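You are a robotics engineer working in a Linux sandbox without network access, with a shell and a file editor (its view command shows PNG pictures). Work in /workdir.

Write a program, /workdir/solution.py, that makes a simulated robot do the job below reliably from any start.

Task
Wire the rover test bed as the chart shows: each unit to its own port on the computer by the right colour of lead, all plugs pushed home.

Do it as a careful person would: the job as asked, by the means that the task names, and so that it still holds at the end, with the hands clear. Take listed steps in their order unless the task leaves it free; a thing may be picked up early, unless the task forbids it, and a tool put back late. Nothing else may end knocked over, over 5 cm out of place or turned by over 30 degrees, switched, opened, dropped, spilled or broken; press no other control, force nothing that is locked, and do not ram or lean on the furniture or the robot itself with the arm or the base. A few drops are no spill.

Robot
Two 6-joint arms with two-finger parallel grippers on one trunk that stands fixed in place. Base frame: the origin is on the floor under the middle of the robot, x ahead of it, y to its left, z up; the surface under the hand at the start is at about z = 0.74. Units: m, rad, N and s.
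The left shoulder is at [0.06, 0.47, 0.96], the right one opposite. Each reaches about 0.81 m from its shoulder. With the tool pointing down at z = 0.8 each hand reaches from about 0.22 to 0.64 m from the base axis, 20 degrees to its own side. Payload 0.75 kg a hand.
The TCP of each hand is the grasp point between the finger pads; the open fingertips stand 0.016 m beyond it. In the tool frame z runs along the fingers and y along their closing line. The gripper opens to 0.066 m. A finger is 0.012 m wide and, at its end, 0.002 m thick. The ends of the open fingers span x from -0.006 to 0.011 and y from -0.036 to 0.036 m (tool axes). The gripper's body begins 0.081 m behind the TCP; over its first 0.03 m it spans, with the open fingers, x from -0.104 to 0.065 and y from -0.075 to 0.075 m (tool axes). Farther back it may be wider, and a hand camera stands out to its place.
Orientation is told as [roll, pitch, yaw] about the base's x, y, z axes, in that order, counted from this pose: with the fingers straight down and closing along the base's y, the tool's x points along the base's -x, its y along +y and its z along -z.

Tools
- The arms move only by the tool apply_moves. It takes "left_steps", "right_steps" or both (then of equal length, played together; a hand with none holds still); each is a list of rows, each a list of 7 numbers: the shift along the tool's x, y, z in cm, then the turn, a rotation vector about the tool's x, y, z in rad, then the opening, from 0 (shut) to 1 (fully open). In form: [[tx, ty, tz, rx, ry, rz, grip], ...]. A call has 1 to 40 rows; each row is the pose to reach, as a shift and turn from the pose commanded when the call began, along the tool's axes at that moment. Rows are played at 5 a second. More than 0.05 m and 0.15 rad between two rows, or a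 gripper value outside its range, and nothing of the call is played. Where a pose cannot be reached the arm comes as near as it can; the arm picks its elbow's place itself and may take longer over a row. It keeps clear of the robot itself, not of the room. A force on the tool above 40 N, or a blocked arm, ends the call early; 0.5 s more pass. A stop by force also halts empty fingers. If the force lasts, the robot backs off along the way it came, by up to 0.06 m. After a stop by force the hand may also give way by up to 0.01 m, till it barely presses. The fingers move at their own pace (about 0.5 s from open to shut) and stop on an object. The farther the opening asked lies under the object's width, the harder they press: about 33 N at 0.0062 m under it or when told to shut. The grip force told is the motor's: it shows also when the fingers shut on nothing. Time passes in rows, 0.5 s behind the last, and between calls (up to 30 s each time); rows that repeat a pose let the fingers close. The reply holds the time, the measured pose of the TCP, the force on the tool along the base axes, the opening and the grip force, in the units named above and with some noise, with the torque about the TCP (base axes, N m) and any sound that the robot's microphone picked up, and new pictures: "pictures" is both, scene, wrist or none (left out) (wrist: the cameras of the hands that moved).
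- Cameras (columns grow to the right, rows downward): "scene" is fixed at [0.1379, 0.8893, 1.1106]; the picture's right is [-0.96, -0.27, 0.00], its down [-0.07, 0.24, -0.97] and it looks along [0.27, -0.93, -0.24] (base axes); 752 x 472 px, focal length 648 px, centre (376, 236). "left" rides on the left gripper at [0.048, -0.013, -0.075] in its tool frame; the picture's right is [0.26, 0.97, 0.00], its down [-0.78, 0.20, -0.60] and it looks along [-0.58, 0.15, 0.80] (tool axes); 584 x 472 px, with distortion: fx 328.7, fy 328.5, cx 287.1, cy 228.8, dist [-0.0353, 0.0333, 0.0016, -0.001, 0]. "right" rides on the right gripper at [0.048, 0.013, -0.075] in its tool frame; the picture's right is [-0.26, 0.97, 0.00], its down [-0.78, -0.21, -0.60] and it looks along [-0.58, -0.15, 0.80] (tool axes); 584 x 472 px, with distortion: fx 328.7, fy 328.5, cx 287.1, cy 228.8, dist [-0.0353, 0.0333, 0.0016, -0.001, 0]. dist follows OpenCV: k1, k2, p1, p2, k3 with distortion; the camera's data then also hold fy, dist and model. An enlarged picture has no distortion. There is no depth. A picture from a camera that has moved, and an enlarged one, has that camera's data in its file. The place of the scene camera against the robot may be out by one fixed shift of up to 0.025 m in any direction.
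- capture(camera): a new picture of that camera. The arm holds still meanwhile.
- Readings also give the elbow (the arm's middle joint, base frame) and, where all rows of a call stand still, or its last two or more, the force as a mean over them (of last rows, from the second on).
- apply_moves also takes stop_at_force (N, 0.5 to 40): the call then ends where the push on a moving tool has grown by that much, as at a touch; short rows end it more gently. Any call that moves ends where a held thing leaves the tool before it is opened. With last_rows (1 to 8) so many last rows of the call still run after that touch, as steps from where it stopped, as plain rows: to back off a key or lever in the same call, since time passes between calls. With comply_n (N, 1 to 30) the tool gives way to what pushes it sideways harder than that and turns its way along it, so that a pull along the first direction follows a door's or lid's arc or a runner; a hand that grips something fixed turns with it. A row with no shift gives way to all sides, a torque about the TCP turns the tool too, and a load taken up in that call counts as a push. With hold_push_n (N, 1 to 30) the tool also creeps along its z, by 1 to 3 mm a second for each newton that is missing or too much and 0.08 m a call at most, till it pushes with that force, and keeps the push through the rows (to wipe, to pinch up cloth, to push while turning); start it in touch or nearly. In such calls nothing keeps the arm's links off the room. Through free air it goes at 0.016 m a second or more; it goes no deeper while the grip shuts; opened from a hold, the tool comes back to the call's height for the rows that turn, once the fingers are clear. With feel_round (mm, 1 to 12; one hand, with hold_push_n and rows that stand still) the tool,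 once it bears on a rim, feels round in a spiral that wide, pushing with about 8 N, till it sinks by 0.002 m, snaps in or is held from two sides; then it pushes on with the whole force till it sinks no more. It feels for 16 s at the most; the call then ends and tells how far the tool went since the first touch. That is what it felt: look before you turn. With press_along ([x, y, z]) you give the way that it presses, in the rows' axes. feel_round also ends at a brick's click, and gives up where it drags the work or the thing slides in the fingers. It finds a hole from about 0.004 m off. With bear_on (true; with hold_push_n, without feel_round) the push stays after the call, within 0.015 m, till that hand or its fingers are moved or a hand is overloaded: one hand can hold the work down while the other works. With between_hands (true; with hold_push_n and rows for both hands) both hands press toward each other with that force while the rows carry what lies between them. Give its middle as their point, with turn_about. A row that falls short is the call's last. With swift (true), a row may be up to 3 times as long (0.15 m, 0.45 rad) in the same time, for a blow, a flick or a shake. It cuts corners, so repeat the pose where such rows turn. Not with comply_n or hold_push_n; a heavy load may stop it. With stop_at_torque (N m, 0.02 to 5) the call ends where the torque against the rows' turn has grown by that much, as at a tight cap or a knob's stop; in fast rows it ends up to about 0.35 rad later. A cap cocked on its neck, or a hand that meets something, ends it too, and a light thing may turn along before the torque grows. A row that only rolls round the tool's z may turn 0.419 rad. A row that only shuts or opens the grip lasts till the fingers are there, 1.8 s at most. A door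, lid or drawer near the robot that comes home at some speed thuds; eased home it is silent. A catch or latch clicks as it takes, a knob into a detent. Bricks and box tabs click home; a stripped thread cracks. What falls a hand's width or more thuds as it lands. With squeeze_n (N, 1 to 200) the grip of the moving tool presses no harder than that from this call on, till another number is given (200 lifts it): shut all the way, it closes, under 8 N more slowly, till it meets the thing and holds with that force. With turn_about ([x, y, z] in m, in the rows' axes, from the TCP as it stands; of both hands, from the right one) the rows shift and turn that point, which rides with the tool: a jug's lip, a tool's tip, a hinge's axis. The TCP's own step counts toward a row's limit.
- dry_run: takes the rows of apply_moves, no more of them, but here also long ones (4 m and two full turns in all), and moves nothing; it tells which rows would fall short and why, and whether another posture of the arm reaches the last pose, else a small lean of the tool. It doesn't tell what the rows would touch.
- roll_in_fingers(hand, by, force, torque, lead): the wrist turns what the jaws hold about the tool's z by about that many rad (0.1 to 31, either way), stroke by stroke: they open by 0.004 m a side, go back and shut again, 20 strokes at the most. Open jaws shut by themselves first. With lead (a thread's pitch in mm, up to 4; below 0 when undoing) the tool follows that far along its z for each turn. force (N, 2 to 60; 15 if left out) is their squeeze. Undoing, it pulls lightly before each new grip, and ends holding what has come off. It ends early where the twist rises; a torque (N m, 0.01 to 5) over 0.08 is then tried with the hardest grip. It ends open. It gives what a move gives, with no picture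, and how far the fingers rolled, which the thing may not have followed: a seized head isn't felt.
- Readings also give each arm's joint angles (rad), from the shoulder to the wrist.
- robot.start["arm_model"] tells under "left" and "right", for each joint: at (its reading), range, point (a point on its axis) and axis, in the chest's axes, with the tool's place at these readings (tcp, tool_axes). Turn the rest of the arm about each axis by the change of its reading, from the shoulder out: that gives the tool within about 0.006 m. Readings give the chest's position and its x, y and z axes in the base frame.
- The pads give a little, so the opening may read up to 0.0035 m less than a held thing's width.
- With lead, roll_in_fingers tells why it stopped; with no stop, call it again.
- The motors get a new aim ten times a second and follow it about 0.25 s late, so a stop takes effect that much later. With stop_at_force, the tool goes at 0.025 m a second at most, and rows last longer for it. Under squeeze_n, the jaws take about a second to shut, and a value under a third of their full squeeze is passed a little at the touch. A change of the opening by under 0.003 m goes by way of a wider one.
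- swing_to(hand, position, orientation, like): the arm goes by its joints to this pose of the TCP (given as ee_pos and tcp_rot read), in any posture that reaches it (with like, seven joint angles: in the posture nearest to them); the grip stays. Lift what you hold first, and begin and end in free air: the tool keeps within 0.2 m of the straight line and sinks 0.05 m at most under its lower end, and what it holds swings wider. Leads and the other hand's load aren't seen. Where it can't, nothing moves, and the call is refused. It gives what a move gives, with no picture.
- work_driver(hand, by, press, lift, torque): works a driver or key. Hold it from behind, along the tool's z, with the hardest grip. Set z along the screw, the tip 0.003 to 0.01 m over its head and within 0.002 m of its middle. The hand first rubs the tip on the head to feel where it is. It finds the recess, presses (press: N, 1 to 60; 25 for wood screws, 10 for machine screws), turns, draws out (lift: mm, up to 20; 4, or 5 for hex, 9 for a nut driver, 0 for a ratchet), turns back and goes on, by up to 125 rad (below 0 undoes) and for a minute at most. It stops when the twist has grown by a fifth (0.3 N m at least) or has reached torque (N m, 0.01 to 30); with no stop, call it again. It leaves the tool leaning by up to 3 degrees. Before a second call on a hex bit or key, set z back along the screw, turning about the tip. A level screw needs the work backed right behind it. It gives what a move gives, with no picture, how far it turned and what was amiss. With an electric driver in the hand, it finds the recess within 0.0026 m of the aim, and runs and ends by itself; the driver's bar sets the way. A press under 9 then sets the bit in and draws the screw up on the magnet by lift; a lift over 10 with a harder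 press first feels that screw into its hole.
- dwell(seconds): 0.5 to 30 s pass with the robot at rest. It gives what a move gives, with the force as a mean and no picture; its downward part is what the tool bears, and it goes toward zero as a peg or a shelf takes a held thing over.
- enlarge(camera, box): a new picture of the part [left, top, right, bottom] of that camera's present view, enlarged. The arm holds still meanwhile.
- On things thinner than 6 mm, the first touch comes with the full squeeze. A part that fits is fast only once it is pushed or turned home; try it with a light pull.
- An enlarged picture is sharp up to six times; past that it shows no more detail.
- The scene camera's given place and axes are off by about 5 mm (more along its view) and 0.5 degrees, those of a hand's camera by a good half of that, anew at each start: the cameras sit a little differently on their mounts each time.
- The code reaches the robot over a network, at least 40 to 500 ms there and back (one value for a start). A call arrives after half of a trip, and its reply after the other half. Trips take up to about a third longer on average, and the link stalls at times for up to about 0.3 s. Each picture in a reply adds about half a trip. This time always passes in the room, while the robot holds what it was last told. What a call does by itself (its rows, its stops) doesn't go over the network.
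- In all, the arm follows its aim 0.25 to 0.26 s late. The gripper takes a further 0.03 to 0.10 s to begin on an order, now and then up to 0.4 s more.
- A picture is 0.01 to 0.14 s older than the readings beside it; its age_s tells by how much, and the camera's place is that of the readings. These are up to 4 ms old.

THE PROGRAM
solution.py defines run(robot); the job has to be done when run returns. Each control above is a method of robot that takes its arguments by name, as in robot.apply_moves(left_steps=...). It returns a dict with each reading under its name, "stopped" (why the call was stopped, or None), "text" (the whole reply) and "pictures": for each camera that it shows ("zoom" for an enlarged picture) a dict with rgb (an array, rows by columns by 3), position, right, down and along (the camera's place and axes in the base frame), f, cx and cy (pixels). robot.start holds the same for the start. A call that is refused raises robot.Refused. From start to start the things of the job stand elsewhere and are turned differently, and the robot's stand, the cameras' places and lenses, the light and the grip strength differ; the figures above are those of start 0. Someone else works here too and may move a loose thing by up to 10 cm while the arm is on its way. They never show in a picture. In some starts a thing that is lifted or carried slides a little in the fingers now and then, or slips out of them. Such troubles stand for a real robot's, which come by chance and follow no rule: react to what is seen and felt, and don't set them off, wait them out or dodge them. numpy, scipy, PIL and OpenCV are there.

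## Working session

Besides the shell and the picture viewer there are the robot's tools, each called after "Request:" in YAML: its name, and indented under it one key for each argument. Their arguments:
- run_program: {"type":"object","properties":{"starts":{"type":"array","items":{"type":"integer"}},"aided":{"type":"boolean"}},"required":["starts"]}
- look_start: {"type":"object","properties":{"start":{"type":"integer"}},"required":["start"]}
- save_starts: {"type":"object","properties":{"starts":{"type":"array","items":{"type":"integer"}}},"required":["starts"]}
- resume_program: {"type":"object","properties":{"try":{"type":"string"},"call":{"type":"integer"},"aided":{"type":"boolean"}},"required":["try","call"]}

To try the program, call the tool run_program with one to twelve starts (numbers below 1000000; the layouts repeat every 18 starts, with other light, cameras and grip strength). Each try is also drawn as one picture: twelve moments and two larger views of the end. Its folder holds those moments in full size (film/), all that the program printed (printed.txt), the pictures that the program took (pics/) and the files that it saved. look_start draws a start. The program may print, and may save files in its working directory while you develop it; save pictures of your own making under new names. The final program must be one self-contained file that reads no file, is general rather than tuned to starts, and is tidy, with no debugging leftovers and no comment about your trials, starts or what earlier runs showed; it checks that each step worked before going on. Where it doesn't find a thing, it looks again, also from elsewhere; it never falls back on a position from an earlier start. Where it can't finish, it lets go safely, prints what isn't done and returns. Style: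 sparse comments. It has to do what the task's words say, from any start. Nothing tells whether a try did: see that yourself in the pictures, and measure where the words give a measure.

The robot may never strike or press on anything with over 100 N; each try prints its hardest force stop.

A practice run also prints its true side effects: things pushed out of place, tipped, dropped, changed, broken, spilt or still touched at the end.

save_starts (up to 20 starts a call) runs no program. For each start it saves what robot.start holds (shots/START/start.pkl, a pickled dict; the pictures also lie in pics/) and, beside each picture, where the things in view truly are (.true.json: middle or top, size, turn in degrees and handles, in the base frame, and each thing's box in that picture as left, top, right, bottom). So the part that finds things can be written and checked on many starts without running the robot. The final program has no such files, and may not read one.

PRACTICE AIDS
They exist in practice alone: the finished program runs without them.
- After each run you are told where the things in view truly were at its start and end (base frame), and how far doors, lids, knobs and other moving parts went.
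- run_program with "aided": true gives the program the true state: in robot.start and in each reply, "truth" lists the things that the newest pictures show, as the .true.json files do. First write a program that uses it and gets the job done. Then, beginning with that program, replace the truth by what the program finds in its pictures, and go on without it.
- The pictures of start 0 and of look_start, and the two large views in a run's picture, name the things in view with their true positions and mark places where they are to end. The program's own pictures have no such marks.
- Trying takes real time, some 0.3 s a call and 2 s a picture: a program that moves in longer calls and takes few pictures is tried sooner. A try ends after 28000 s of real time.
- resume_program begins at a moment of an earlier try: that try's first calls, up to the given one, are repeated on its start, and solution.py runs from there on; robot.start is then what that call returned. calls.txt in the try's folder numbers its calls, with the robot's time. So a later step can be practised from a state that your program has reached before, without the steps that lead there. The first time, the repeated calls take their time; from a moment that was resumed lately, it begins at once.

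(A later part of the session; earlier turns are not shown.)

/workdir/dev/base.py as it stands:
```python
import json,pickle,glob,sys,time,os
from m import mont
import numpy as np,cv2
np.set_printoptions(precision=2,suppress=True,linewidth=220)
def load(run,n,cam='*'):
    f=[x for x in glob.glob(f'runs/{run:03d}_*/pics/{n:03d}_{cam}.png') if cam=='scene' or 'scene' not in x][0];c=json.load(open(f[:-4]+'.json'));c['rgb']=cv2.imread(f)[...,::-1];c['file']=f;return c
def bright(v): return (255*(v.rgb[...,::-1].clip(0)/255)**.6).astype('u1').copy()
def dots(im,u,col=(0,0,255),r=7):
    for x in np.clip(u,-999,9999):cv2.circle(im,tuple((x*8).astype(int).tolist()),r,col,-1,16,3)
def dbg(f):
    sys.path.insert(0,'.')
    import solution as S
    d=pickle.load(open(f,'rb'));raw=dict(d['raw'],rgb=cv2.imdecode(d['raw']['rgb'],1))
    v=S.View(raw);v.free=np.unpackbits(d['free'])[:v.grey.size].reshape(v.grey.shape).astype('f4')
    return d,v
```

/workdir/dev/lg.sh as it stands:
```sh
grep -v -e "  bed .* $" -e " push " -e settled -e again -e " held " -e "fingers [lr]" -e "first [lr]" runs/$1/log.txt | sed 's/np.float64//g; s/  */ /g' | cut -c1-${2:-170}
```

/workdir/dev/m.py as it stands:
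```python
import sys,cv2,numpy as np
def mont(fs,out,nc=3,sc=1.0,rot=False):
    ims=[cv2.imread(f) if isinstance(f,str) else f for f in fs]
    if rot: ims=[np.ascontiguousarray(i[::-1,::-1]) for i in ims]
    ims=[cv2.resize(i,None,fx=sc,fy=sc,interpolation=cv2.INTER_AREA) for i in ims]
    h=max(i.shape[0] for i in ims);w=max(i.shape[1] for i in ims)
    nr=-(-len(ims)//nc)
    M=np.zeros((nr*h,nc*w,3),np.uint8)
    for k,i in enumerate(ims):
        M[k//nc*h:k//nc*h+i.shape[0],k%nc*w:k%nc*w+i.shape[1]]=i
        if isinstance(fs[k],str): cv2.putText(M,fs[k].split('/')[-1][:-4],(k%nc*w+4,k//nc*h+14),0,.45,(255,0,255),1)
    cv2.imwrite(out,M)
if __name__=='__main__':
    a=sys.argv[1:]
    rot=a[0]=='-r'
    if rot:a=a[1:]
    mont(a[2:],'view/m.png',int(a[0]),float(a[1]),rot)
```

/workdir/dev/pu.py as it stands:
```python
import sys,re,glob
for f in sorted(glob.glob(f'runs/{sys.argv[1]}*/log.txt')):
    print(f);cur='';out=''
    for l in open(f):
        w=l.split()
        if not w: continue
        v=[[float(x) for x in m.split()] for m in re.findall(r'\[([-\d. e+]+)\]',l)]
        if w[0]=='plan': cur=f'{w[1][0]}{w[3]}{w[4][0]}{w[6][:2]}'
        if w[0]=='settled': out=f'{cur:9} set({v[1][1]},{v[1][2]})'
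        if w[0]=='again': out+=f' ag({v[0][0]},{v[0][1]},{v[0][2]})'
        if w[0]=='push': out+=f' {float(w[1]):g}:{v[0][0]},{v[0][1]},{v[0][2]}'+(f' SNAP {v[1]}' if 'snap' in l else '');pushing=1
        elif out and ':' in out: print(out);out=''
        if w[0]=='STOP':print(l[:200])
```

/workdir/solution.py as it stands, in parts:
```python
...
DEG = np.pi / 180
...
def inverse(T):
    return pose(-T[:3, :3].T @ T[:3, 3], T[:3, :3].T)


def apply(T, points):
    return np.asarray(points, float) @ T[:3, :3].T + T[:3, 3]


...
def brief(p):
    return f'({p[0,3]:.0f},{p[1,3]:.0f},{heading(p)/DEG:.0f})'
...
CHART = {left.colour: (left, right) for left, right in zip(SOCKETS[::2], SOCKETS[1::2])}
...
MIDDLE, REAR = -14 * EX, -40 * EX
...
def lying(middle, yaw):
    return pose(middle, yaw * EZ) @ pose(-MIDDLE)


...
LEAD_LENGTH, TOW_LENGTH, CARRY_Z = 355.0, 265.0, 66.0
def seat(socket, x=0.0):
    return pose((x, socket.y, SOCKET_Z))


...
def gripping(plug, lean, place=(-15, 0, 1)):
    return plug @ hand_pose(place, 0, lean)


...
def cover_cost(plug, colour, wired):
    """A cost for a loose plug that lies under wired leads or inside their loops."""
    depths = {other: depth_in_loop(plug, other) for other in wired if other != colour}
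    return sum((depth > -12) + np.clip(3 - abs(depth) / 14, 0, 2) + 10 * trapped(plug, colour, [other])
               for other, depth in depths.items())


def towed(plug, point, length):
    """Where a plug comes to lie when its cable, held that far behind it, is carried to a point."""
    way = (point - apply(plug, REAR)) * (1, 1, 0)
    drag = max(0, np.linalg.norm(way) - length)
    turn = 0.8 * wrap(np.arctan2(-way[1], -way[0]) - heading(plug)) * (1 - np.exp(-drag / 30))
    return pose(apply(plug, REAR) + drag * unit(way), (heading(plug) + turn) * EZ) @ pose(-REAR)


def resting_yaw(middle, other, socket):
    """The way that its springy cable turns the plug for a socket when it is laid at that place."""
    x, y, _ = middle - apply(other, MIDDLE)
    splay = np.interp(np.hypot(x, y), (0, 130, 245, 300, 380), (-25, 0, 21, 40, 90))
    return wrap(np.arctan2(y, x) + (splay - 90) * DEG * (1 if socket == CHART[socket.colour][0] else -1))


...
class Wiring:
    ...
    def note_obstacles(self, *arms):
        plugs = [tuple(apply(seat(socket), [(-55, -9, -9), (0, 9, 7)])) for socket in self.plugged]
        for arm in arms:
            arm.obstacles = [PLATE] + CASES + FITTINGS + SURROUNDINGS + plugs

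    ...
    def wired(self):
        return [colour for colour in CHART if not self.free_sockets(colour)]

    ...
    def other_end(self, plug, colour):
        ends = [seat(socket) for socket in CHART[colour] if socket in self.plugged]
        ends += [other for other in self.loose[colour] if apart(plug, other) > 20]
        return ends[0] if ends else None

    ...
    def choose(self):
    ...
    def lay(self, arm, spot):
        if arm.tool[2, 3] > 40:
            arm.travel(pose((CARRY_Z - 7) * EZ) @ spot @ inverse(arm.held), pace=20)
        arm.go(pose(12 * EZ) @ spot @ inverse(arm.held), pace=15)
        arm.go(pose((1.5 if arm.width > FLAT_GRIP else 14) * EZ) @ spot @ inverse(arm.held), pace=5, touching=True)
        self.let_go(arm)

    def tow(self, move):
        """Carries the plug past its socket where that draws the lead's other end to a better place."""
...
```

```bash
cd /workdir; cat > dev/t8.py <<'EOF'
from base import *
sys.path.insert(0,'.')
import solution as S
from solution import *
S.trace=lambda *a,**k:None
LAY=pickle.load(open('dev/lay.pkl','rb'))
def cable(a,b):
    t=np.linspace(0,1,120)[:,None]
    for k in range(260,40,-10):
        c0,c1,c2,c3=apply(a,(-40,0,0)),apply(a,(-k,0,0)),apply(b,(-k,0,0)),apply(b,(-40,0,0))
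        P=(1-t)**3*c0+3*t*(1-t)**2*c1+3*t*t*(1-t)*c2+t**3*c3
        if np.linalg.norm(np.diff(P,axis=0),axis=1).sum()<355:break
    P=np.vstack([P]+[apply(p,np.mgrid[-40:1:4,-8:9:4,:1].reshape(3,-1).T) for p in (a,b)]);P[:,2]=4
    return P
for s in map(int,sys.argv[1:]) if len(sys.argv)>1 else range(18):
    class R: start=pickle.load(open(f'shots/{s}/start.pkl','rb'))
    w=Wiring(R);t0=time.process_time()
    for a in w.arms:a.bed=LAY[s][0];a.travel=lambda T,a=a,**k:setattr(a,'went',(T@a.held)[1,3])
    w.loose={c:list(v) for c,v in LAY[s][1].items()};out=[]
    for n in range(20):
        w.note_obstacles(*w.arms)
        if len(w.plugged)==8:break
        for c in CHART:w.cables[c]=cable(*(w.loose[c]+[seat(k) for k in CHART[c] if k in w.plugged]))
        m=w.choose()
        if m is None: out.append('NONE');break
        c=m.socket.colour;tag=f"{m.arm.side[0].upper()}:{c[0]}{m.plug[1,3]:.0f}"+(f"t{m.twist/DEG:.0f}" if m.twist else '')
        cc=cover_cost(m.plug,c,w.wired())
        if cc>.5:tag+=f'[cov{cc:.0f}]'
        if m.by_cable: out.append(tag+'CABLE');break
        w.loose[c]=[p for p in w.loose[c] if p is not m.plug]
        if m.spot is None:
            tag+=f'>{m.socket.y}'
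            if w.loose[c]:
                m.arm.held=inverse(gripping(np.eye(4),m.lean));m.arm.went=m.socket.y;w.tow(m);m.arm.held=None
                if m.arm.went!=m.socket.y:tag+=f'tow{m.arm.went:.0f}'
                o=towed(w.loose[c][0],(-85,m.arm.went,0),TOW_LENGTH);k=[k for k in CHART[c] if k!=m.socket][0]
                w.loose[c]=[lying(apply(o,MIDDLE),resting_yaw(apply(o,MIDDLE),seat(m.socket),k))]
            w.plugged.append(m.socket)
        else:
            o=w.other_end(m.plug,c);mid=apply(m.spot,MIDDLE);sp=lying(mid,resting_yaw(mid,o,m.socket))
            w.relays[m.socket].append(m.spot);w.loose[c].append(sp);tag+='~'+brief(sp)+('A' if w.in_work!=m.socket else '')
        if m.cost>5: tag+=f'${m.cost:.0f}'
        out.append(tag)
    print(s,LAY[s][0][:2,3].round(),f'{time.process_time()-t0:.0f}s',*out,flush=True)
EOF
python3 dev/t8.py
```

```text
0 [495.  84.] 2s R:y-72>-180 L:g-114~(-61,-26,14)A L:y69>-69 L:r222>295 L:r90>23 L:b-23>180tow280 L:b-17>69 L:g-26>-23 R:g-249>-295
1 [538.  45.] 1s R:y57t20>-180tow-205 R:y95>-69 L:r290>295 L:r174>23 L:b-41>180tow255 L:b-42>69 L:g-101[cov2]>-23 R:g-242>-295
2 [485. -17.] 1s L:b-61>180 L:b-119>69 R:y60[cov2]>-180tow-255 R:y43>-69 L:r231>23 L:r318>295 R:g-304>-23 R:g-325>-295
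3 [539. 136.] 3s L:b-42>180 L:b-120>69 L:g-99>-23 R:g-237>-295 L:y41[cov1]~(-64,-128,-35)$6 R:y-128t40[cov1]>-180tow-280 L:y18>-69 L:r238>23 L:r306>295
4 [527.  73.] 2s L:b-0>180tow205 L:r101~(-61,28,-7)A L:b-92>69 L:g-99t-20>-23 R:g-223>-295 R:y21t20>-180tow-305 L:y-9>-69 L:r229>295 L:r20>23
5 [541. -24.] 2s R:g-214~(-87,-236,19)A R:y-82>-180 R:y52>-69 L:r231>295 L:r92>23 L:b-38t-20>180tow280 L:b-17>69 R:g-236>-23 R:g-321>-295
6 [481.  24.] 2s R:g-218~(-86,-242,-6)A R:y-55>-180 R:y52>-69 L:r267>295 L:b-9~(-120,9,42)A L:r133>23 L:b9>180tow255 L:b-40>69 R:g-242>-23 R:g-322>-295
7 [539.  77.] 3s L:y78~(-62,-35,-19)$5 R:y-35t20>-180 L:y120>-69 L:b-6>180tow255 L:b-42>69 L:g-102[cov3]>-23 R:g-238>-295 L:r272>23 L:r322>295
8 [530. -29.] 1s R:y-59>-180 R:y85>-69 L:r257>295 L:r117>23 L:b-30t-40>180tow255 L:b-40>69 R:g-104[cov2]>-23 R:g-228>-295
9 [534. -31.] 2s R:y93t20>-180tow-205 R:y95>-69 L:r283>295 L:r155>23 L:b-32t-20>180tow280 L:b-18>69 R:g-289>-23 R:g-313>-295
10 [516.  19.] 1s R:y53>-180 R:y114>-69 L:b-5t-20>180tow280 L:b-9>69 R:g-328>-295 R:g-189>-23 L:r242>23 L:r321>295
11 [542. 129.] 3s L:b-111>180 L:b-119>69 R:y-53t40>-180tow-280 L:y13>-69 L:r236>23 L:r321>295 R:g-244~(-62,-115,22) L:g-115t-20[cov1]>-23 R:g-322>-295
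12 [482.  87.] 1s L:r204~(-62,234,-27)A L:b-44>180 L:b-115>69 R:g-304>-295 L:g-174t-20>-23 R:y37t20>-180tow-255 L:y42>-69 L:r234>23tow-2 L:r291>295
13 [537.  86.] 3s L:b-39>180 L:b-110>69 R:g-333>-295 R:g-203~(-64,-52,35) L:g-52t-20>-23 R:y48t40[cov1]>-180tow-255 L:y43>-69 L:r235>23 L:r323>295
14 [530. -86.] 2s L:b93>180 R:b-42>69 R:y-52>-180tow-255 R:y39>-69 R:g-312>-295 R:g-178[cov2]>-23 L:r283~(-86,116,-15) R:r116t20[cov1]>23 L:r316>295
15 [537. 127.] 4s L:y82~(-64,-99,-39)$19 R:y-99t40>-180 L:y120>-69 L:b-47[cov1]>180tow255 L:b-39>69 L:g-101[cov3]>-23 R:g-244>-295 L:r264>23 L:r321>295
16 [539.   1.] 1s L:b-72t-20>180 L:b-121>69 R:y-92>-180tow-255 R:y35>-69 L:r210>295tow320 L:r55[cov1]>23 R:g-264>-23 R:g-324>-295
17 [530. -45.] 1s R:y88>-180 R:y120>-69 L:r249>295 L:r132>23 L:b-6t-20>180tow280 L:b-18>69 R:g-264>-23 R:g-324>-295
```

Request:
run_program:
  starts: [21,22,26,27,10,11,12,13,14,15,16,17]

```text
start 21: the program ran to its end; ended at 713 s after 430 calls; force stops 0; side effects: none; picture: runs/018_start21/film.png
truly, at the start (base frame, m): blue lead middle [0.357, 0.023, 0.743]; blue plug middle [0.455, 0.093, 0.747], turned -87.0 degrees; blue plug middle [0.462, -0.037, 0.747], turned -87.0 degrees; red lead middle [0.266, 0.374, 0.743]; red plug middle [0.344, 0.47, 0.747], turned -64.0 degrees; red plug middle [0.368, 0.365, 0.747], turned -57.0 degrees; green lead middle [0.25, -0.004, 0.742]; green plug middle [0.361, 0.04, 0.747], turned -102.0 degrees; green plug middle [0.335, -0.087, 0.747], turned -101.0 degrees; yellow lead middle [0.348, 0.252, 0.743]; yellow plug middle [0.461, 0.302, 0.747], turned -92.0 degrees; yellow plug middle [0.434, 0.179, 0.747], turned -96.0 degrees
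truly, at the end (base frame, m): blue lead middle [0.422, 0.25, 0.76]; blue plug middle [0.522, 0.31, 0.78], turned -90.0 degrees; blue plug middle [0.522, 0.199, 0.78], turned -90.0 degrees; red lead middle [0.447, 0.289, 0.77]; red plug middle [0.521, 0.425, 0.78], turned -90.0 degrees; red plug middle [0.521, 0.153, 0.78], turned -91.0 degrees; green lead middle [0.445, -0.029, 0.771]; green plug middle [0.52, 0.106, 0.78], turned -86.0 degrees; green plug middle [0.52, -0.164, 0.781], turned -92.0 degrees; yellow lead middle [0.422, 0.008, 0.76]; yellow plug middle [0.521, 0.061, 0.78], turned -90.0 degrees; yellow plug middle [0.52, -0.05, 0.781], turned -90.0 degrees
Trying again: the fingers did not close on the yellow plug alone.
The green plug is not home in RADIO on the computer.
8 plugged 1061 s real 78 cpu

start 22: the program ran to its end; ended at 431 s after 317 calls; force stops 0; side effects: none; picture: runs/018_start22/film.png
truly, at the start (base frame, m): blue lead middle [0.381, 0.017, 0.743]; blue plug middle [0.487, 0.074, 0.747], turned -94.0 degrees; blue plug middle [0.478, -0.056, 0.747], turned -94.0 degrees; red lead middle [0.345, 0.218, 0.743]; red plug middle [0.432, 0.299, 0.747], turned -80.0 degrees; red plug middle [0.455, 0.171, 0.747], turned -80.0 degrees; green lead middle [0.284, -0.148, 0.743]; green plug middle [0.325, -0.036, 0.747], turned -53.0 degrees; green plug middle [0.403, -0.141, 0.747], turned -53.0 degrees; yellow lead middle [0.277, 0.157, 0.744]; yellow plug middle [0.377, 0.224, 0.747], turned -89.0 degrees; yellow plug middle [0.378, 0.094, 0.747], turned -89.0 degrees
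truly, at the end (base frame, m): blue lead middle [0.421, 0.204, 0.761]; blue plug middle [0.521, 0.26, 0.78], turned -90.0 degrees; blue plug middle [0.522, 0.149, 0.78], turned -90.0 degrees; red lead middle [0.447, 0.239, 0.769]; red plug middle [0.521, 0.375, 0.78], turned -90.0 degrees; red plug middle [0.521, 0.103, 0.781], turned -91.0 degrees; green lead middle [0.448, -0.079, 0.766]; green plug middle [0.52, 0.056, 0.78], turned -88.0 degrees; green plug middle [0.52, -0.215, 0.78], turned -91.0 degrees; yellow lead middle [0.422, -0.043, 0.76]; yellow plug middle [0.521, 0.011, 0.78], turned -91.0 degrees; yellow plug middle [0.521, -0.1, 0.78], turned -90.0 degrees
The green plug is not home in RADIO on the computer.
8 plugged 745 s real 65 cpu

start 26: the program ran to its end; ended at 579 s after 426 calls; force stops 0; side effects: none; picture: runs/018_start26/film.png
truly, at the start (base frame, m): blue lead middle [0.372, -0.136, 0.743]; blue plug middle [0.448, -0.064, 0.747], turned -71.0 degrees; blue plug middle [0.491, -0.187, 0.747], turned -71.0 degrees; red lead middle [0.261, 0.133, 0.743]; red plug middle [0.338, 0.224, 0.747], turned -73.0 degrees; red plug middle [0.376, 0.099, 0.747], turned -74.0 degrees; green lead middle [0.317, -0.15, 0.744]; green plug middle [0.438, -0.126, 0.747], turned -114.0 degrees; green plug middle [0.384, -0.245, 0.747], turned -114.0 degrees; yellow lead middle [0.265, 0.003, 0.743]; yellow plug middle [0.379, 0.042, 0.747], turned -104.0 degrees; yellow plug middle [0.347, -0.084, 0.747], turned -104.0 degrees
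truly, at the end (base frame, m): blue lead middle [0.425, 0.104, 0.759]; blue plug middle [0.522, 0.16, 0.78], turned -89.0 degrees; blue plug middle [0.522, 0.048, 0.78], turned -88.0 degrees; red lead middle [0.448, 0.139, 0.764]; red plug middle [0.52, 0.275, 0.78], turned -89.0 degrees; red plug middle [0.521, 0.003, 0.78], turned -90.0 degrees; green lead middle [0.445, -0.179, 0.77]; green plug middle [0.519, -0.044, 0.781], turned -87.0 degrees; green plug middle [0.52, -0.314, 0.78], turned -92.0 degrees; yellow lead middle [0.422, -0.147, 0.76]; yellow plug middle [0.52, -0.089, 0.78], turned -90.0 degrees; yellow plug middle [0.521, -0.2, 0.78], turned -89.0 degrees
Trying again: the arm was stopped on its way.
Trying again: the fingers did not close on the green cable.
The blue plug is not home in CAMERA on the computer.
The red plug is not home in POWER on the computer.
The blue plug is not home in CAMERA on the camera.
8 plugged 985 s real 87 cpu

start 27: the program ran to its end; ended at 580 s after 422 calls; force stops 0; side effects: none; picture: runs/018_start27/film.png
truly, at the start (base frame, m): blue lead middle [0.336, -0.146, 0.743]; blue plug middle [0.427, -0.066, 0.747], turned -81.0 degrees; blue plug middle [0.447, -0.194, 0.747], turned -81.0 degrees; red lead middle [0.387, 0.144, 0.744]; red plug middle [0.446, 0.246, 0.747], turned -67.0 degrees; red plug middle [0.511, 0.124, 0.747], turned -68.0 degrees; green lead middle [0.426, -0.44, 0.743]; green plug middle [0.471, -0.329, 0.747], turned -55.0 degrees; green plug middle [0.545, -0.436, 0.747], turned -55.0 degrees; yellow lead middle [0.351, 0.145, 0.743]; yellow plug middle [0.457, 0.193, 0.747], turned -99.0 degrees; yellow plug middle [0.443, 0.064, 0.747], turned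 -99.0 degrees
truly, at the end (base frame, m): blue lead middle [0.422, 0.104, 0.761]; blue plug middle [0.522, 0.16, 0.78], turned -90.0 degrees; blue plug middle [0.522, 0.049, 0.78], turned -90.0 degrees; red lead middle [0.448, 0.138, 0.765]; red plug middle [0.521, 0.275, 0.78], turned -90.0 degrees; red plug middle [0.521, 0.003, 0.78], turned -90.0 degrees; green lead middle [0.448, -0.179, 0.771]; green plug middle [0.52, -0.043, 0.78], turned -90.0 degrees; green plug middle [0.52, -0.315, 0.78], turned -90.0 degrees; yellow lead middle [0.428, -0.117, 0.76]; yellow plug middle [0.521, -0.089, 0.78], turned -91.0 degrees; yellow plug middle [0.52, -0.199, 0.78], turned -92.0 degrees
Trying again: the red plug does not lie as it was seen.
Trying again: the red plug does not lie as it was seen.
Trying again: another lead lies between the fingers.
The yellow plug is not home in DRIVE on the computer.
The yellow plug is not home in MOTOR on the motor.
8 plugged 979 s real 99 cpu

start 10: the program ran to its end; ended at 421 s after 292 calls; force stops 0; side effects: none; picture: runs/018_start10/film.png
truly, at the start (base frame, m): blue lead middle [0.382, -0.108, 0.743]; blue plug middle [0.425, 0.005, 0.747], turned -53.0 degrees; blue plug middle [0.503, -0.099, 0.747], turned -53.0 degrees; red lead middle [0.335, 0.378, 0.743]; red plug middle [0.455, 0.381, 0.747], turned -122.0 degrees; red plug middle [0.386, 0.27, 0.747], turned -122.0 degrees; green lead middle [0.265, -0.264, 0.743]; green plug middle [0.353, -0.183, 0.747], turned -80.0 degrees; green plug middle [0.375, -0.311, 0.747], turned -80.0 degrees; yellow lead middle [0.302, 0.074, 0.743]; yellow plug middle [0.359, 0.179, 0.747], turned -62.0 degrees; yellow plug middle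 [0.421, 0.065, 0.747], turned -62.0 degrees
truly, at the end (base frame, m): blue lead middle [0.422, 0.154, 0.761]; blue plug middle [0.522, 0.21, 0.78], turned -90.0 degrees; blue plug middle [0.522, 0.099, 0.78], turned -90.0 degrees; red lead middle [0.446, 0.188, 0.771]; red plug middle [0.52, 0.325, 0.78], turned -90.0 degrees; red plug middle [0.521, 0.053, 0.78], turned -90.0 degrees; green lead middle [0.447, -0.128, 0.771]; green plug middle [0.52, 0.007, 0.78], turned -90.0 degrees; green plug middle [0.52, -0.264, 0.78], turned -91.0 degrees; yellow lead middle [0.422, -0.095, 0.759]; yellow plug middle [0.521, -0.039, 0.78], turned -90.0 degrees; yellow plug middle [0.521, -0.15, 0.78], turned -90.0 degrees
8 plugged 674 s real 42 cpu

start 11: the program ran to its end; ended at 441 s after 319 calls; force stops 0; side effects: none; picture: runs/018_start11/film.png
truly, at the start (base frame, m): blue lead middle [0.397, -0.046, 0.743]; blue plug middle [0.493, 0.016, 0.747], turned -84.0 degrees; blue plug middle [0.506, -0.114, 0.747], turned -84.0 degrees; red lead middle [0.338, 0.387, 0.743]; red plug middle [0.411, 0.482, 0.747], turned -71.0 degrees; red plug middle [0.454, 0.359, 0.747], turned -71.0 degrees; green lead middle [0.348, -0.222, 0.743]; green plug middle [0.412, -0.122, 0.747], turned -65.0 degrees; green plug middle [0.466, -0.24, 0.747], turned -65.0 degrees; yellow lead middle [0.39, 0.167, 0.743]; yellow plug middle [0.504, 0.206, 0.747], turned -104.0 degrees; yellow plug middle [0.472, 0.079, 0.747], turned -104.0 degrees
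truly, at the end (base frame, m): blue lead middle [0.422, 0.268, 0.761]; blue plug middle [0.522, 0.31, 0.78], turned -90.0 degrees; blue plug middle [0.522, 0.199, 0.78], turned -90.0 degrees; red lead middle [0.447, 0.289, 0.771]; red plug middle [0.521, 0.425, 0.78], turned -90.0 degrees; red plug middle [0.521, 0.153, 0.78], turned -90.0 degrees; green lead middle [0.446, -0.03, 0.77]; green plug middle [0.52, 0.106, 0.781], turned -87.0 degrees; green plug middle [0.52, -0.164, 0.78], turned -91.0 degrees; yellow lead middle [0.422, 0.007, 0.759]; yellow plug middle [0.52, 0.061, 0.779], turned -90.0 degrees; yellow plug middle [0.52, -0.05, 0.78], turned -90.0 degrees
The red plug is not home in POWER on the computer.
8 plugged 758 s real 54 cpu

start 12: the program ran to its end; ended at 526 s after 306 calls; force stops 0; side effects: none; picture: runs/018_start12/film.png
truly, at the start (base frame, m): blue lead middle [0.286, 0.058, 0.743]; blue plug middle [0.407, 0.052, 0.747], turned -125.0 degrees; blue plug middle [0.332, -0.054, 0.747], turned -125.0 degrees; red lead middle [0.349, 0.38, 0.743]; red plug middle [0.461, 0.422, 0.747], turned -102.0 degrees; red plug middle [0.434, 0.295, 0.747], turned -102.0 degrees; green lead middle [0.343, -0.132, 0.743]; green plug middle [0.459, -0.087, 0.747], turned -105.0 degrees; green plug middle [0.424, -0.213, 0.747], turned -105.0 degrees; yellow lead middle [0.259, 0.174, 0.744]; yellow plug middle [0.35, 0.253, 0.747], turned -80.0 degrees; yellow plug middle [0.368, 0.123, 0.747], turned -84.0 degrees
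truly, at the end (base frame, m): blue lead middle [0.372, 0.204, 0.76]; blue plug middle [0.472, 0.26, 0.78], turned -90.0 degrees; blue plug middle [0.472, 0.149, 0.78], turned -90.0 degrees; red lead middle [0.396, 0.239, 0.771]; red plug middle [0.47, 0.375, 0.78], turned -90.0 degrees; red plug middle [0.471, 0.103, 0.78], turned -90.0 degrees; green lead middle [0.399, -0.08, 0.766]; green plug middle [0.47, 0.057, 0.78], turned -90.0 degrees; green plug middle [0.47, -0.215, 0.78], turned -91.0 degrees; yellow lead middle [0.372, -0.043, 0.76]; yellow plug middle [0.471, 0.011, 0.78], turned -91.0 degrees; yellow plug middle [0.471, -0.1, 0.78], turned -90.0 degrees
The red plug is not home in POWER on the computer.
8 plugged 768 s real 63 cpu

start 13: the program ran to its end; ended at 633 s after 441 calls; force stops 0; side effects: none; picture: runs/018_start13/film.png
truly, at the start (base frame, m): blue lead middle [0.305, 0.046, 0.743]; blue plug middle [0.425, 0.055, 0.747], turned -118.0 degrees; blue plug middle [0.364, -0.059, 0.747], turned -118.0 degrees; red lead middle [0.324, 0.391, 0.743]; red plug middle [0.428, 0.452, 0.747], turned -93.0 degrees; red plug middle [0.422, 0.322, 0.747], turned -93.0 degrees; green lead middle [0.391, -0.156, 0.743]; green plug middle [0.503, -0.117, 0.747], turned -104.0 degrees; green plug middle [0.472, -0.243, 0.747], turned -104.0 degrees; yellow lead middle [0.334, 0.202, 0.743]; yellow plug middle [0.436, 0.265, 0.747], turned -91.0 degrees; yellow plug middle [0.433, 0.135, 0.747], turned -91.0 degrees
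truly, at the end (base frame, m): blue lead middle [0.423, 0.2, 0.761]; blue plug middle [0.522, 0.26, 0.78], turned -91.0 degrees; blue plug middle [0.522, 0.149, 0.78], turned -90.0 degrees; red lead middle [0.446, 0.238, 0.772]; red plug middle [0.52, 0.375, 0.78], turned -90.0 degrees; red plug middle [0.52, 0.103, 0.78], turned -91.0 degrees; green lead middle [0.448, -0.079, 0.765]; green plug middle [0.52, 0.057, 0.78], turned -89.0 degrees; green plug middle [0.52, -0.215, 0.78], turned -91.0 degrees; yellow lead middle [0.421, -0.043, 0.761]; yellow plug middle [0.521, 0.011, 0.78], turned -90.0 degrees; yellow plug middle [0.521, -0.1, 0.78], turned -90.0 degrees
Trying again: the fingers did not close on the yellow plug alone.
Trying again: the yellow plug did not go into MOTOR.
While letting go, there is no place to put the plug down.
While letting go, there is no place to put the plug down.
8 plugged 999 s real 78 cpu

start 14: the program ran to its end; ended at 492 s after 299 calls; force stops 0; side effects: none; picture: runs/018_start14/film.png
truly, at the start (base frame, m): blue lead middle [0.379, -0.065, 0.744]; blue plug middle [0.463, 0.003, 0.747], turned -76.0 degrees; blue plug middle [0.495, -0.123, 0.747], turned -76.0 degrees; red lead middle [0.311, 0.185, 0.743]; red plug middle [0.357, 0.295, 0.747], turned -55.0 degrees; red plug middle [0.43, 0.188, 0.747], turned -55.0 degrees; green lead middle [0.327, -0.361, 0.743]; green plug middle [0.409, -0.275, 0.747], turned -77.0 degrees; green plug middle [0.439, -0.401, 0.747], turned -77.0 degrees; yellow lead middle [0.296, -0.088, 0.743]; yellow plug middle [0.387, -0.011, 0.747], turned -83.0 degrees; yellow plug middle [0.403, -0.14, 0.747], turned -83.0 degrees
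truly, at the end (base frame, m): blue lead middle [0.424, 0.071, 0.761]; blue plug middle [0.521, 0.11, 0.78], turned -89.0 degrees; blue plug middle [0.522, -0.001, 0.78], turned -90.0 degrees; red lead middle [0.446, 0.09, 0.771]; red plug middle [0.521, 0.225, 0.78], turned -90.0 degrees; red plug middle [0.52, -0.047, 0.78], turned -91.0 degrees; green lead middle [0.446, -0.231, 0.771]; green plug middle [0.52, -0.094, 0.781], turned -87.0 degrees; green plug middle [0.52, -0.365, 0.78], turned -91.0 degrees; yellow lead middle [0.422, -0.196, 0.76]; yellow plug middle [0.521, -0.139, 0.78], turned -89.0 degrees; yellow plug middle [0.521, -0.25, 0.78], turned -90.0 degrees
Trying again: the arm was stopped on its way.
8 plugged 733 s real 61 cpu

start 15: the program ran to its end; ended at 570 s after 327 calls; force stops 0; side effects: none; picture: runs/018_start15/film.png
truly, at the start (base frame, m): blue lead middle [0.291, 0.05, 0.744]; blue plug middle [0.407, 0.085, 0.747], turned -106.0 degrees; blue plug middle [0.372, -0.04, 0.747], turned -105.0 degrees; red lead middle [0.404, 0.452, 0.743]; red plug middle [0.502, 0.521, 0.747], turned -88.0 degrees; red plug middle [0.506, 0.391, 0.747], turned -88.0 degrees; green lead middle [0.261, -0.057, 0.743]; green plug middle [0.349, 0.024, 0.747], turned -81.0 degrees; green plug middle [0.371, -0.105, 0.747], turned -81.0 degrees; yellow lead middle [0.348, 0.322, 0.743]; yellow plug middle [0.467, 0.331, 0.747], turned -119.0 degrees; yellow plug middle [0.404, 0.217, 0.747], turned -119.0 degrees
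truly, at the end (base frame, m): blue lead middle [0.422, 0.254, 0.76]; blue plug middle [0.522, 0.31, 0.78], turned -90.0 degrees; blue plug middle [0.522, 0.199, 0.78], turned -90.0 degrees; red lead middle [0.447, 0.289, 0.771]; red plug middle [0.521, 0.425, 0.78], turned -90.0 degrees; red plug middle [0.521, 0.153, 0.78], turned -91.0 degrees; green lead middle [0.446, -0.03, 0.771]; green plug middle [0.52, 0.106, 0.78], turned -87.0 degrees; green plug middle [0.52, -0.165, 0.78], turned -91.0 degrees; yellow lead middle [0.422, 0.006, 0.76]; yellow plug middle [0.521, 0.061, 0.78], turned -91.0 degrees; yellow plug middle [0.521, -0.05, 0.78], turned -89.0 degrees
Trying again: the plug does not sit well in the fingers.
8 plugged 824 s real 60 cpu

start 16: the program ran to its end; ended at 400 s after 264 calls; force stops 0; side effects: none; picture: runs/018_start16/film.png
truly, at the start (base frame, m): blue lead middle [0.364, -0.125, 0.743]; blue plug middle [0.472, -0.07, 0.747], turned -95.0 degrees; blue plug middle [0.459, -0.199, 0.747], turned -95.0 degrees; red lead middle [0.237, 0.111, 0.741]; red plug middle [0.312, 0.206, 0.747], turned -73.0 degrees; red plug middle [0.354, 0.073, 0.749], turned -76.0 degrees; green lead middle [0.342, -0.343, 0.743]; green plug middle [0.433, -0.265, 0.747], turned -83.0 degrees; green plug middle [0.45, -0.394, 0.747], turned -83.0 degrees; yellow lead middle [0.303, 0.004, 0.743]; yellow plug middle [0.419, 0.036, 0.747], turned -109.0 degrees; yellow plug middle [0.377, -0.087, 0.747], turned -107.0 degrees
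truly, at the end (base frame, m): blue lead middle [0.423, 0.091, 0.762]; blue plug middle [0.522, 0.16, 0.78], turned -90.0 degrees; blue plug middle [0.522, 0.049, 0.781], turned -90.0 degrees; red lead middle [0.449, 0.14, 0.764]; red plug middle [0.521, 0.275, 0.78], turned -90.0 degrees; red plug middle [0.521, 0.003, 0.78], turned -90.0 degrees; green lead middle [0.449, -0.179, 0.767]; green plug middle [0.52, -0.043, 0.78], turned -90.0 degrees; green plug middle [0.52, -0.315, 0.78], turned -90.0 degrees; yellow lead middle [0.321, 0.054, 0.743]; yellow plug middle [0.433, 0.07, 0.747], turned -96.0 degrees; yellow plug middle [0.406, 0.053, 0.748], turned -72.0 degrees
6 plugged 641 s real 52 cpu

start 17: the program ran to its end; ended at 529 s after 298 calls; force stops 0; side effects: none; picture: runs/018_start17/film.png
truly, at the start (base frame, m): blue lead middle [0.32, -0.132, 0.743]; blue plug middle [0.412, -0.054, 0.747], turned -82.0 degrees; blue plug middle [0.431, -0.183, 0.747], turned -82.0 degrees; red lead middle [0.388, 0.199, 0.743]; red plug middle [0.506, 0.211, 0.747], turned -117.0 degrees; red plug middle [0.448, 0.095, 0.747], turned -118.0 degrees; green lead middle [0.381, -0.29, 0.743]; green plug middle [0.5, -0.3, 0.747], turned -128.0 degrees; green plug middle [0.421, -0.402, 0.747], turned -128.0 degrees; yellow lead middle [0.319, 0.096, 0.744]; yellow plug middle [0.413, 0.171, 0.747], turned -84.0 degrees; yellow plug middle [0.425, 0.041, 0.747], turned -85.0 degrees
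truly, at the end (base frame, m): blue lead middle [0.422, 0.105, 0.761]; blue plug middle [0.522, 0.16, 0.78], turned -90.0 degrees; blue plug middle [0.522, 0.049, 0.78], turned -90.0 degrees; red lead middle [0.447, 0.139, 0.766]; red plug middle [0.52, 0.275, 0.78], turned -90.0 degrees; red plug middle [0.521, 0.003, 0.78], turned -91.0 degrees; green lead middle [0.447, -0.179, 0.771]; green plug middle [0.52, -0.044, 0.78], turned -88.0 degrees; green plug middle [0.52, -0.315, 0.78], turned -90.0 degrees; yellow lead middle [0.422, -0.144, 0.76]; yellow plug middle [0.521, -0.089, 0.78], turned -90.0 degrees; yellow plug middle [0.52, -0.2, 0.78], turned -89.0 degrees
8 plugged 776 s real 53 cpu
```

```bash
cd /workdir; sh dev/lg.sh 018_start16 190 | grep -v -e hover -e near -e grip; python3 dev/pu.py 018 | tail -25 | cut -c1-150
```

```text
 survey 34.70 r(-166,96,17) r(-208,228,16) b(-63,-178,-1) b(-52,-47,0) y(-102,52,-20) y(-145,-72,-20) g(-88,-243,8) ['green']
 order {'red': 26.5, 'blue': 27.0, 'yellow': 28.4, 'green': 50.1} r228>295:0.0 r96>23:0.0 b-47>180:0.3 y-72>-180:0.0
 plan red 295 left 0.22 lean 24 twist 0 (-208,228,16) None 
 search left ((330, 380, 1020), 10, 0)
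#12 no bed
 search right ((330, 380, 1020), 10, 0)
 order {'red': 26.5, 'blue': 27.0, 'yellow': 28.4, 'green': 50.1} r228>295:-3.0 r96>23:0.0 b-47>180:0.4 y-72>-180:0.0
 plan red 295 left 0.22 lean 24 twist 0 (-208,228,16) None 
 tow 295.00 (-166,96,17) 1.11
 survey 86.70 r(-163,84,-47) b(-63,-178,-1) b(-52,-47,0) y(-103,53,-20) y(-144,-73,-20) g(-88,-243,8) g(-72,-373,7) []
 order {'red': 14.5, 'blue': 27.0, 'yellow': 28.4, 'green': 50.1} r84>23:0.0 b-47>180:0.3 y-73>-180:0.0 b-178>69:5.0
 plan red 23 left 1.13 lean 45 twist 0 (-163,84,-47) None 
 parting 12 [1.9, 0.0, 0.0, 0.0, 0.0]
#24 caught [0 0 0]
 survey 136.50 b(-63,-178,-1) b(-51,-47,1) y(-144,-73,-21) y(-103,51,-18) g(-88,-244,7) g(-72,-373,7) []
 order {'blue': 24.0, 'yellow': 28.4, 'green': 47.6} b-47>180:0.3 y-73>-180:0.0 b-178>69:5.0 b-47>69:16.0
 plan blue 180 left 2.35 lean 42 twist -20 (-51,-47,1) None 
 tow 205.00 (-86,-98,-73) 0.44
 NOSNAP
 survey 190.20 b(-89,-109,-62) y(-105,64,51) y(-143,31,-153) g(-87,-244,7) g(-72,-373,7) []
 order {'blue': 12.1, 'yellow': 36.3, 'green': 38.2} b-109>69:0.0 y31>-180:0.0 g-244>-23:0.3 g-373>-295:1.4
 plan blue 69 left 0.66 lean 45 twist 0 (-89,-109,-62) None 
 survey 233.80 y(-98,90,16) g(-87,-243,8) g(-72,-373,7) ['yellow']
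 order {'yellow': 24.0, 'green': 24.0} g-243>-23:0.3 g-373>-295:1.4 g-243>-295:16.1 g-373>-23:21.0
 plan green -23 right 0.25 lean 36 twist 0 (-87,-243,8) None 
 tow -23.00 (-91,-325,-70) 0.17
 EXTRA green [((0.4276905100751072), array([ -86.1, -313. , 6.7, 3.9, -4.5, -61.6]))]
 survey 280.00 g(-86,-313,-62) ['yellow']
 order {'yellow': 24.0, 'green': 12.0} g-313>-295:0.0
 plan green -295 right 0.34 lean 24 twist 0 (-86,-313,-62) None 
#59 no bed
 survey 321.10 y(-99,90,16) ['yellow']
 order {'yellow': 24.0} y90>-69:38.0 y90>-180:38.0
 plan yellow -69 left 1.70 lean 11 twist 180 (-193,43,31) (-270,-4,31) CABLE 
 search left ((330, 380, 1020), 10, 0)
#67 no bed
 search right ((330, 380, 1020), 10, 0)
 search left ((330, 110, 1000), -25, 0)
 search right ((330, 110, 1000), -25, 0)
 search left ((260, 150, 1020), -20, -22)
 search right ((260, 150, 1020), -20, -22)
 search left ((280, 430, 1020), 15, -22)
#73 no bed
 search right ((280, 430, 1020), 15, -22)
#74 no bed
 search left ((420, 470, 1000), 25, 0)
#75 bed left 1 17 1.00 [0. 0. 0.] [0. 0. 0.] POOR
 search right ((420, 470, 1000), 25, 0)
#76 bed right 3 26 0.67 [0. 0. 0.] [0. 0. 0.] POOR
 search left ((380, 230, 920), 0, 0)
 search right ((380, 230, 920), 0, 0)
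 order {'yellow': 24.0}

yright033 set(-0.1,0.2) 0:-7.6,0.2,-0.5 1.5:-6.5,0.1,-0.5 4:-4.7,0.5,-0.6 7:-2.8,0.3,-0.7 10:-2.2,0.6,-1.0 13:1.6,0.6,-0.9 SNAP [-17.4, -2.8, -1.2]
yright030 set(0.0,-0.3) 0:-7.7,-0.1,-0.5 1.5:-6.1,0.0,-0.8 4:-4.1,0.0,-1.1 7:-2.9,0.5,-1.1 10:0.8,0.5,-1.1 SNAP [-16.0, -4.6, -0.3]
rleft027  set(-0.1,-0.8) 0:-7.6,0.1,-0.6 1.5:-6.5,0.3,-0.4 4:-4.6,0.3,-0.9 7:-3.3,0.5,-0.5 10:0.2,0.6,-0.4 SNAP [-14.6, 2.3, 0.6]
rleft045  set(0.2,-0.5) 0:-7.5,-1.8,0.1 1.5:-5.5,-0.3,-0.9 4:-4.3,0.0,-0.7 7:-2.9,-0.1,-1.0 10:0.2,0.1,-0.7 SNAP [-15.1, 8.7, -0.5]
bleft333  set(0.2,0.3) 0:-10.1,1.6,-0.5 1.5:-7.7,0.6,-0.1 4:-4.5,0.9,-0.4 7:-2.6,0.9,-0.4 10:0.7,0.9,-0.3 SNAP [-14.4, 3.5, 0.1]
bleft033  set(-0.1,-0.4) 0:-10.6,-0.3,-0.2 1.5:-8.4,0.4,-0.5 4:-5.0,1.0,-0.4 7:-3.0,0.8,-0.6 10:0.6,0.9,-0.7 SNAP [-16.8, 4.7, 0.1]
gright027 set(0.3,0.0) 0:-6.1,-0.6,0.0 1.5:-5.3,-0.4,-0.1 4:-3.3,0.1,-0.2 7:-0.9,-0.2,-0.4 10:1.9,0.3,-0.5 SNAP [-17.2, -0.5, 2.4]
gright033 set(0.0,-0.1) 0:-6.6,1.5,-0.4 1.5:-6.6,2.3,-0.7 4:-6.3,2.4,-0.5 7:-6.1,2.5,-0.4
gright033 set(1.2,1.5) 0:-6.8,1.3,2.0 1.5:-6.5,2.2,0.7 4:-6.5,2.8,-0.1 7:-6.5,2.9,-0.4
gright033 set(-0.3,2.1) 0:-6.3,-0.5,0.8 1.5:-4.9,0.1,0.6 4:-4.2,0.3,0.4 7:-2.6,0.1,0.2 10:1.1,0.3,-0.1 SNAP [-14.8, -5.2, -2.2]
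 0:0.2,0.0,-0.1 4:0.1,0.0,-0.0 7:0.7,0.3,-0.1 10:0.9,0.5,-0.1
 0:0.4,0.0,-0.1 4:1.5,0.1,-0.2 7:1.5,0.3,-0.3 10:1.7,0.5,-0.3
 0:-0.3,-0.2,-0.2 4:0.3,-0.1,-0.2 7:0.9,-0.2,-0.4 10:1.1,-0.3,-0.4
runs/018_start27/log.txt
yright239 set(1.4,1.2) 0:-6.7,-0.7,0.2 1.5:-5.7,-0.5,-0.2 4:-3.9,-0.3,-0.4 7:-1.5,-0.3,-0.5 10:2.8,-0.4,-0.4 SNAP [-14.8, -3.1, 1.5]
yright033 set(-0.3,0.5) 0:-7.6,0.7,1.5 1.5:-6.3,-0.1,0.1 4:-3.6,-0.2,0.2 7:-2.4,0.1,0.2 10:1.9,-0.2,-0.1 SNAP [-14.5, -5.2, 0.1]
rleft027  set(-0.4,0.3) 0:-7.0,0.1,0.0 1.5:-6.2,0.2,0.1 4:-4.2,0.5,0.1 7:-1.0,0.7,0.2 10:0.6,0.5,0.0 SNAP [-22.5, 4.2, 6.0]
rleft030  set(-1.3,5.5) 0:-8.1,-3.2,2.8 1.5:-6.5,0.2,-0.6 4:-4.7,0.4,-0.2 7:-2.5,0.7,-0.3 10:1.4,0.8,-0.3 SNAP [-22.4, 14.2, -0.1]
bleft039  set(0.3,0.2) 0:-9.4,0.2,-0.1 1.5:-7.8,0.5,-0.1 4:-6.5,0.6,-0.1 7:-3.2,1.2,-0.2 10:0.5,1.1,-0.1 13:2.5,1.2,-0.4 SNAP [-28.5, 8.8, 6.8]
bleft033  set(-0.3,1.0) 0:-11.4,-2.6,-0.1 1.5:-11.2,-1.0,-1.2 4:-7.5,0.9,-1.1 7:-3.4,0.8,-1.0 10:1.5,0.6,-0.7 SNAP [-15.8, 7.3, -0.5]
gright039 set(-0.3,-0.3) 0:-6.3,-0.8,-0.8 1.5:-4.4,-0.4,-0.6 4:-2.4,-0.1,-0.5 7:-1.3,-0.0,-0.6 10:2.9,-0.4,-0.5 SNAP [-20.3, -8.2, 0.2]
gright024 set(-0.2,-0.0) 0:-6.7,0.7,-0.8 1.5:-5.3,-0.0,-0.7 4:-4.5,-0.1,-0.7 7:-2.8,0.1,-0.7 10:-0.1,-0.0,-0.8 13:1.5,0.1,-0.8 SNAP [-21.0, -1.7, -1.1
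 0:-1.6,0.0,-0.1 4:0.6,-0.3,-0.4 7:1.0,-0.3,-0.3 10:1.1,-0.2,-0.3
 0:-0.4,0.1,-0.1 4:-0.2,-0.1,-0.3 7:1.0,-0.1,-0.5 10:1.1,0.0,-0.4
```

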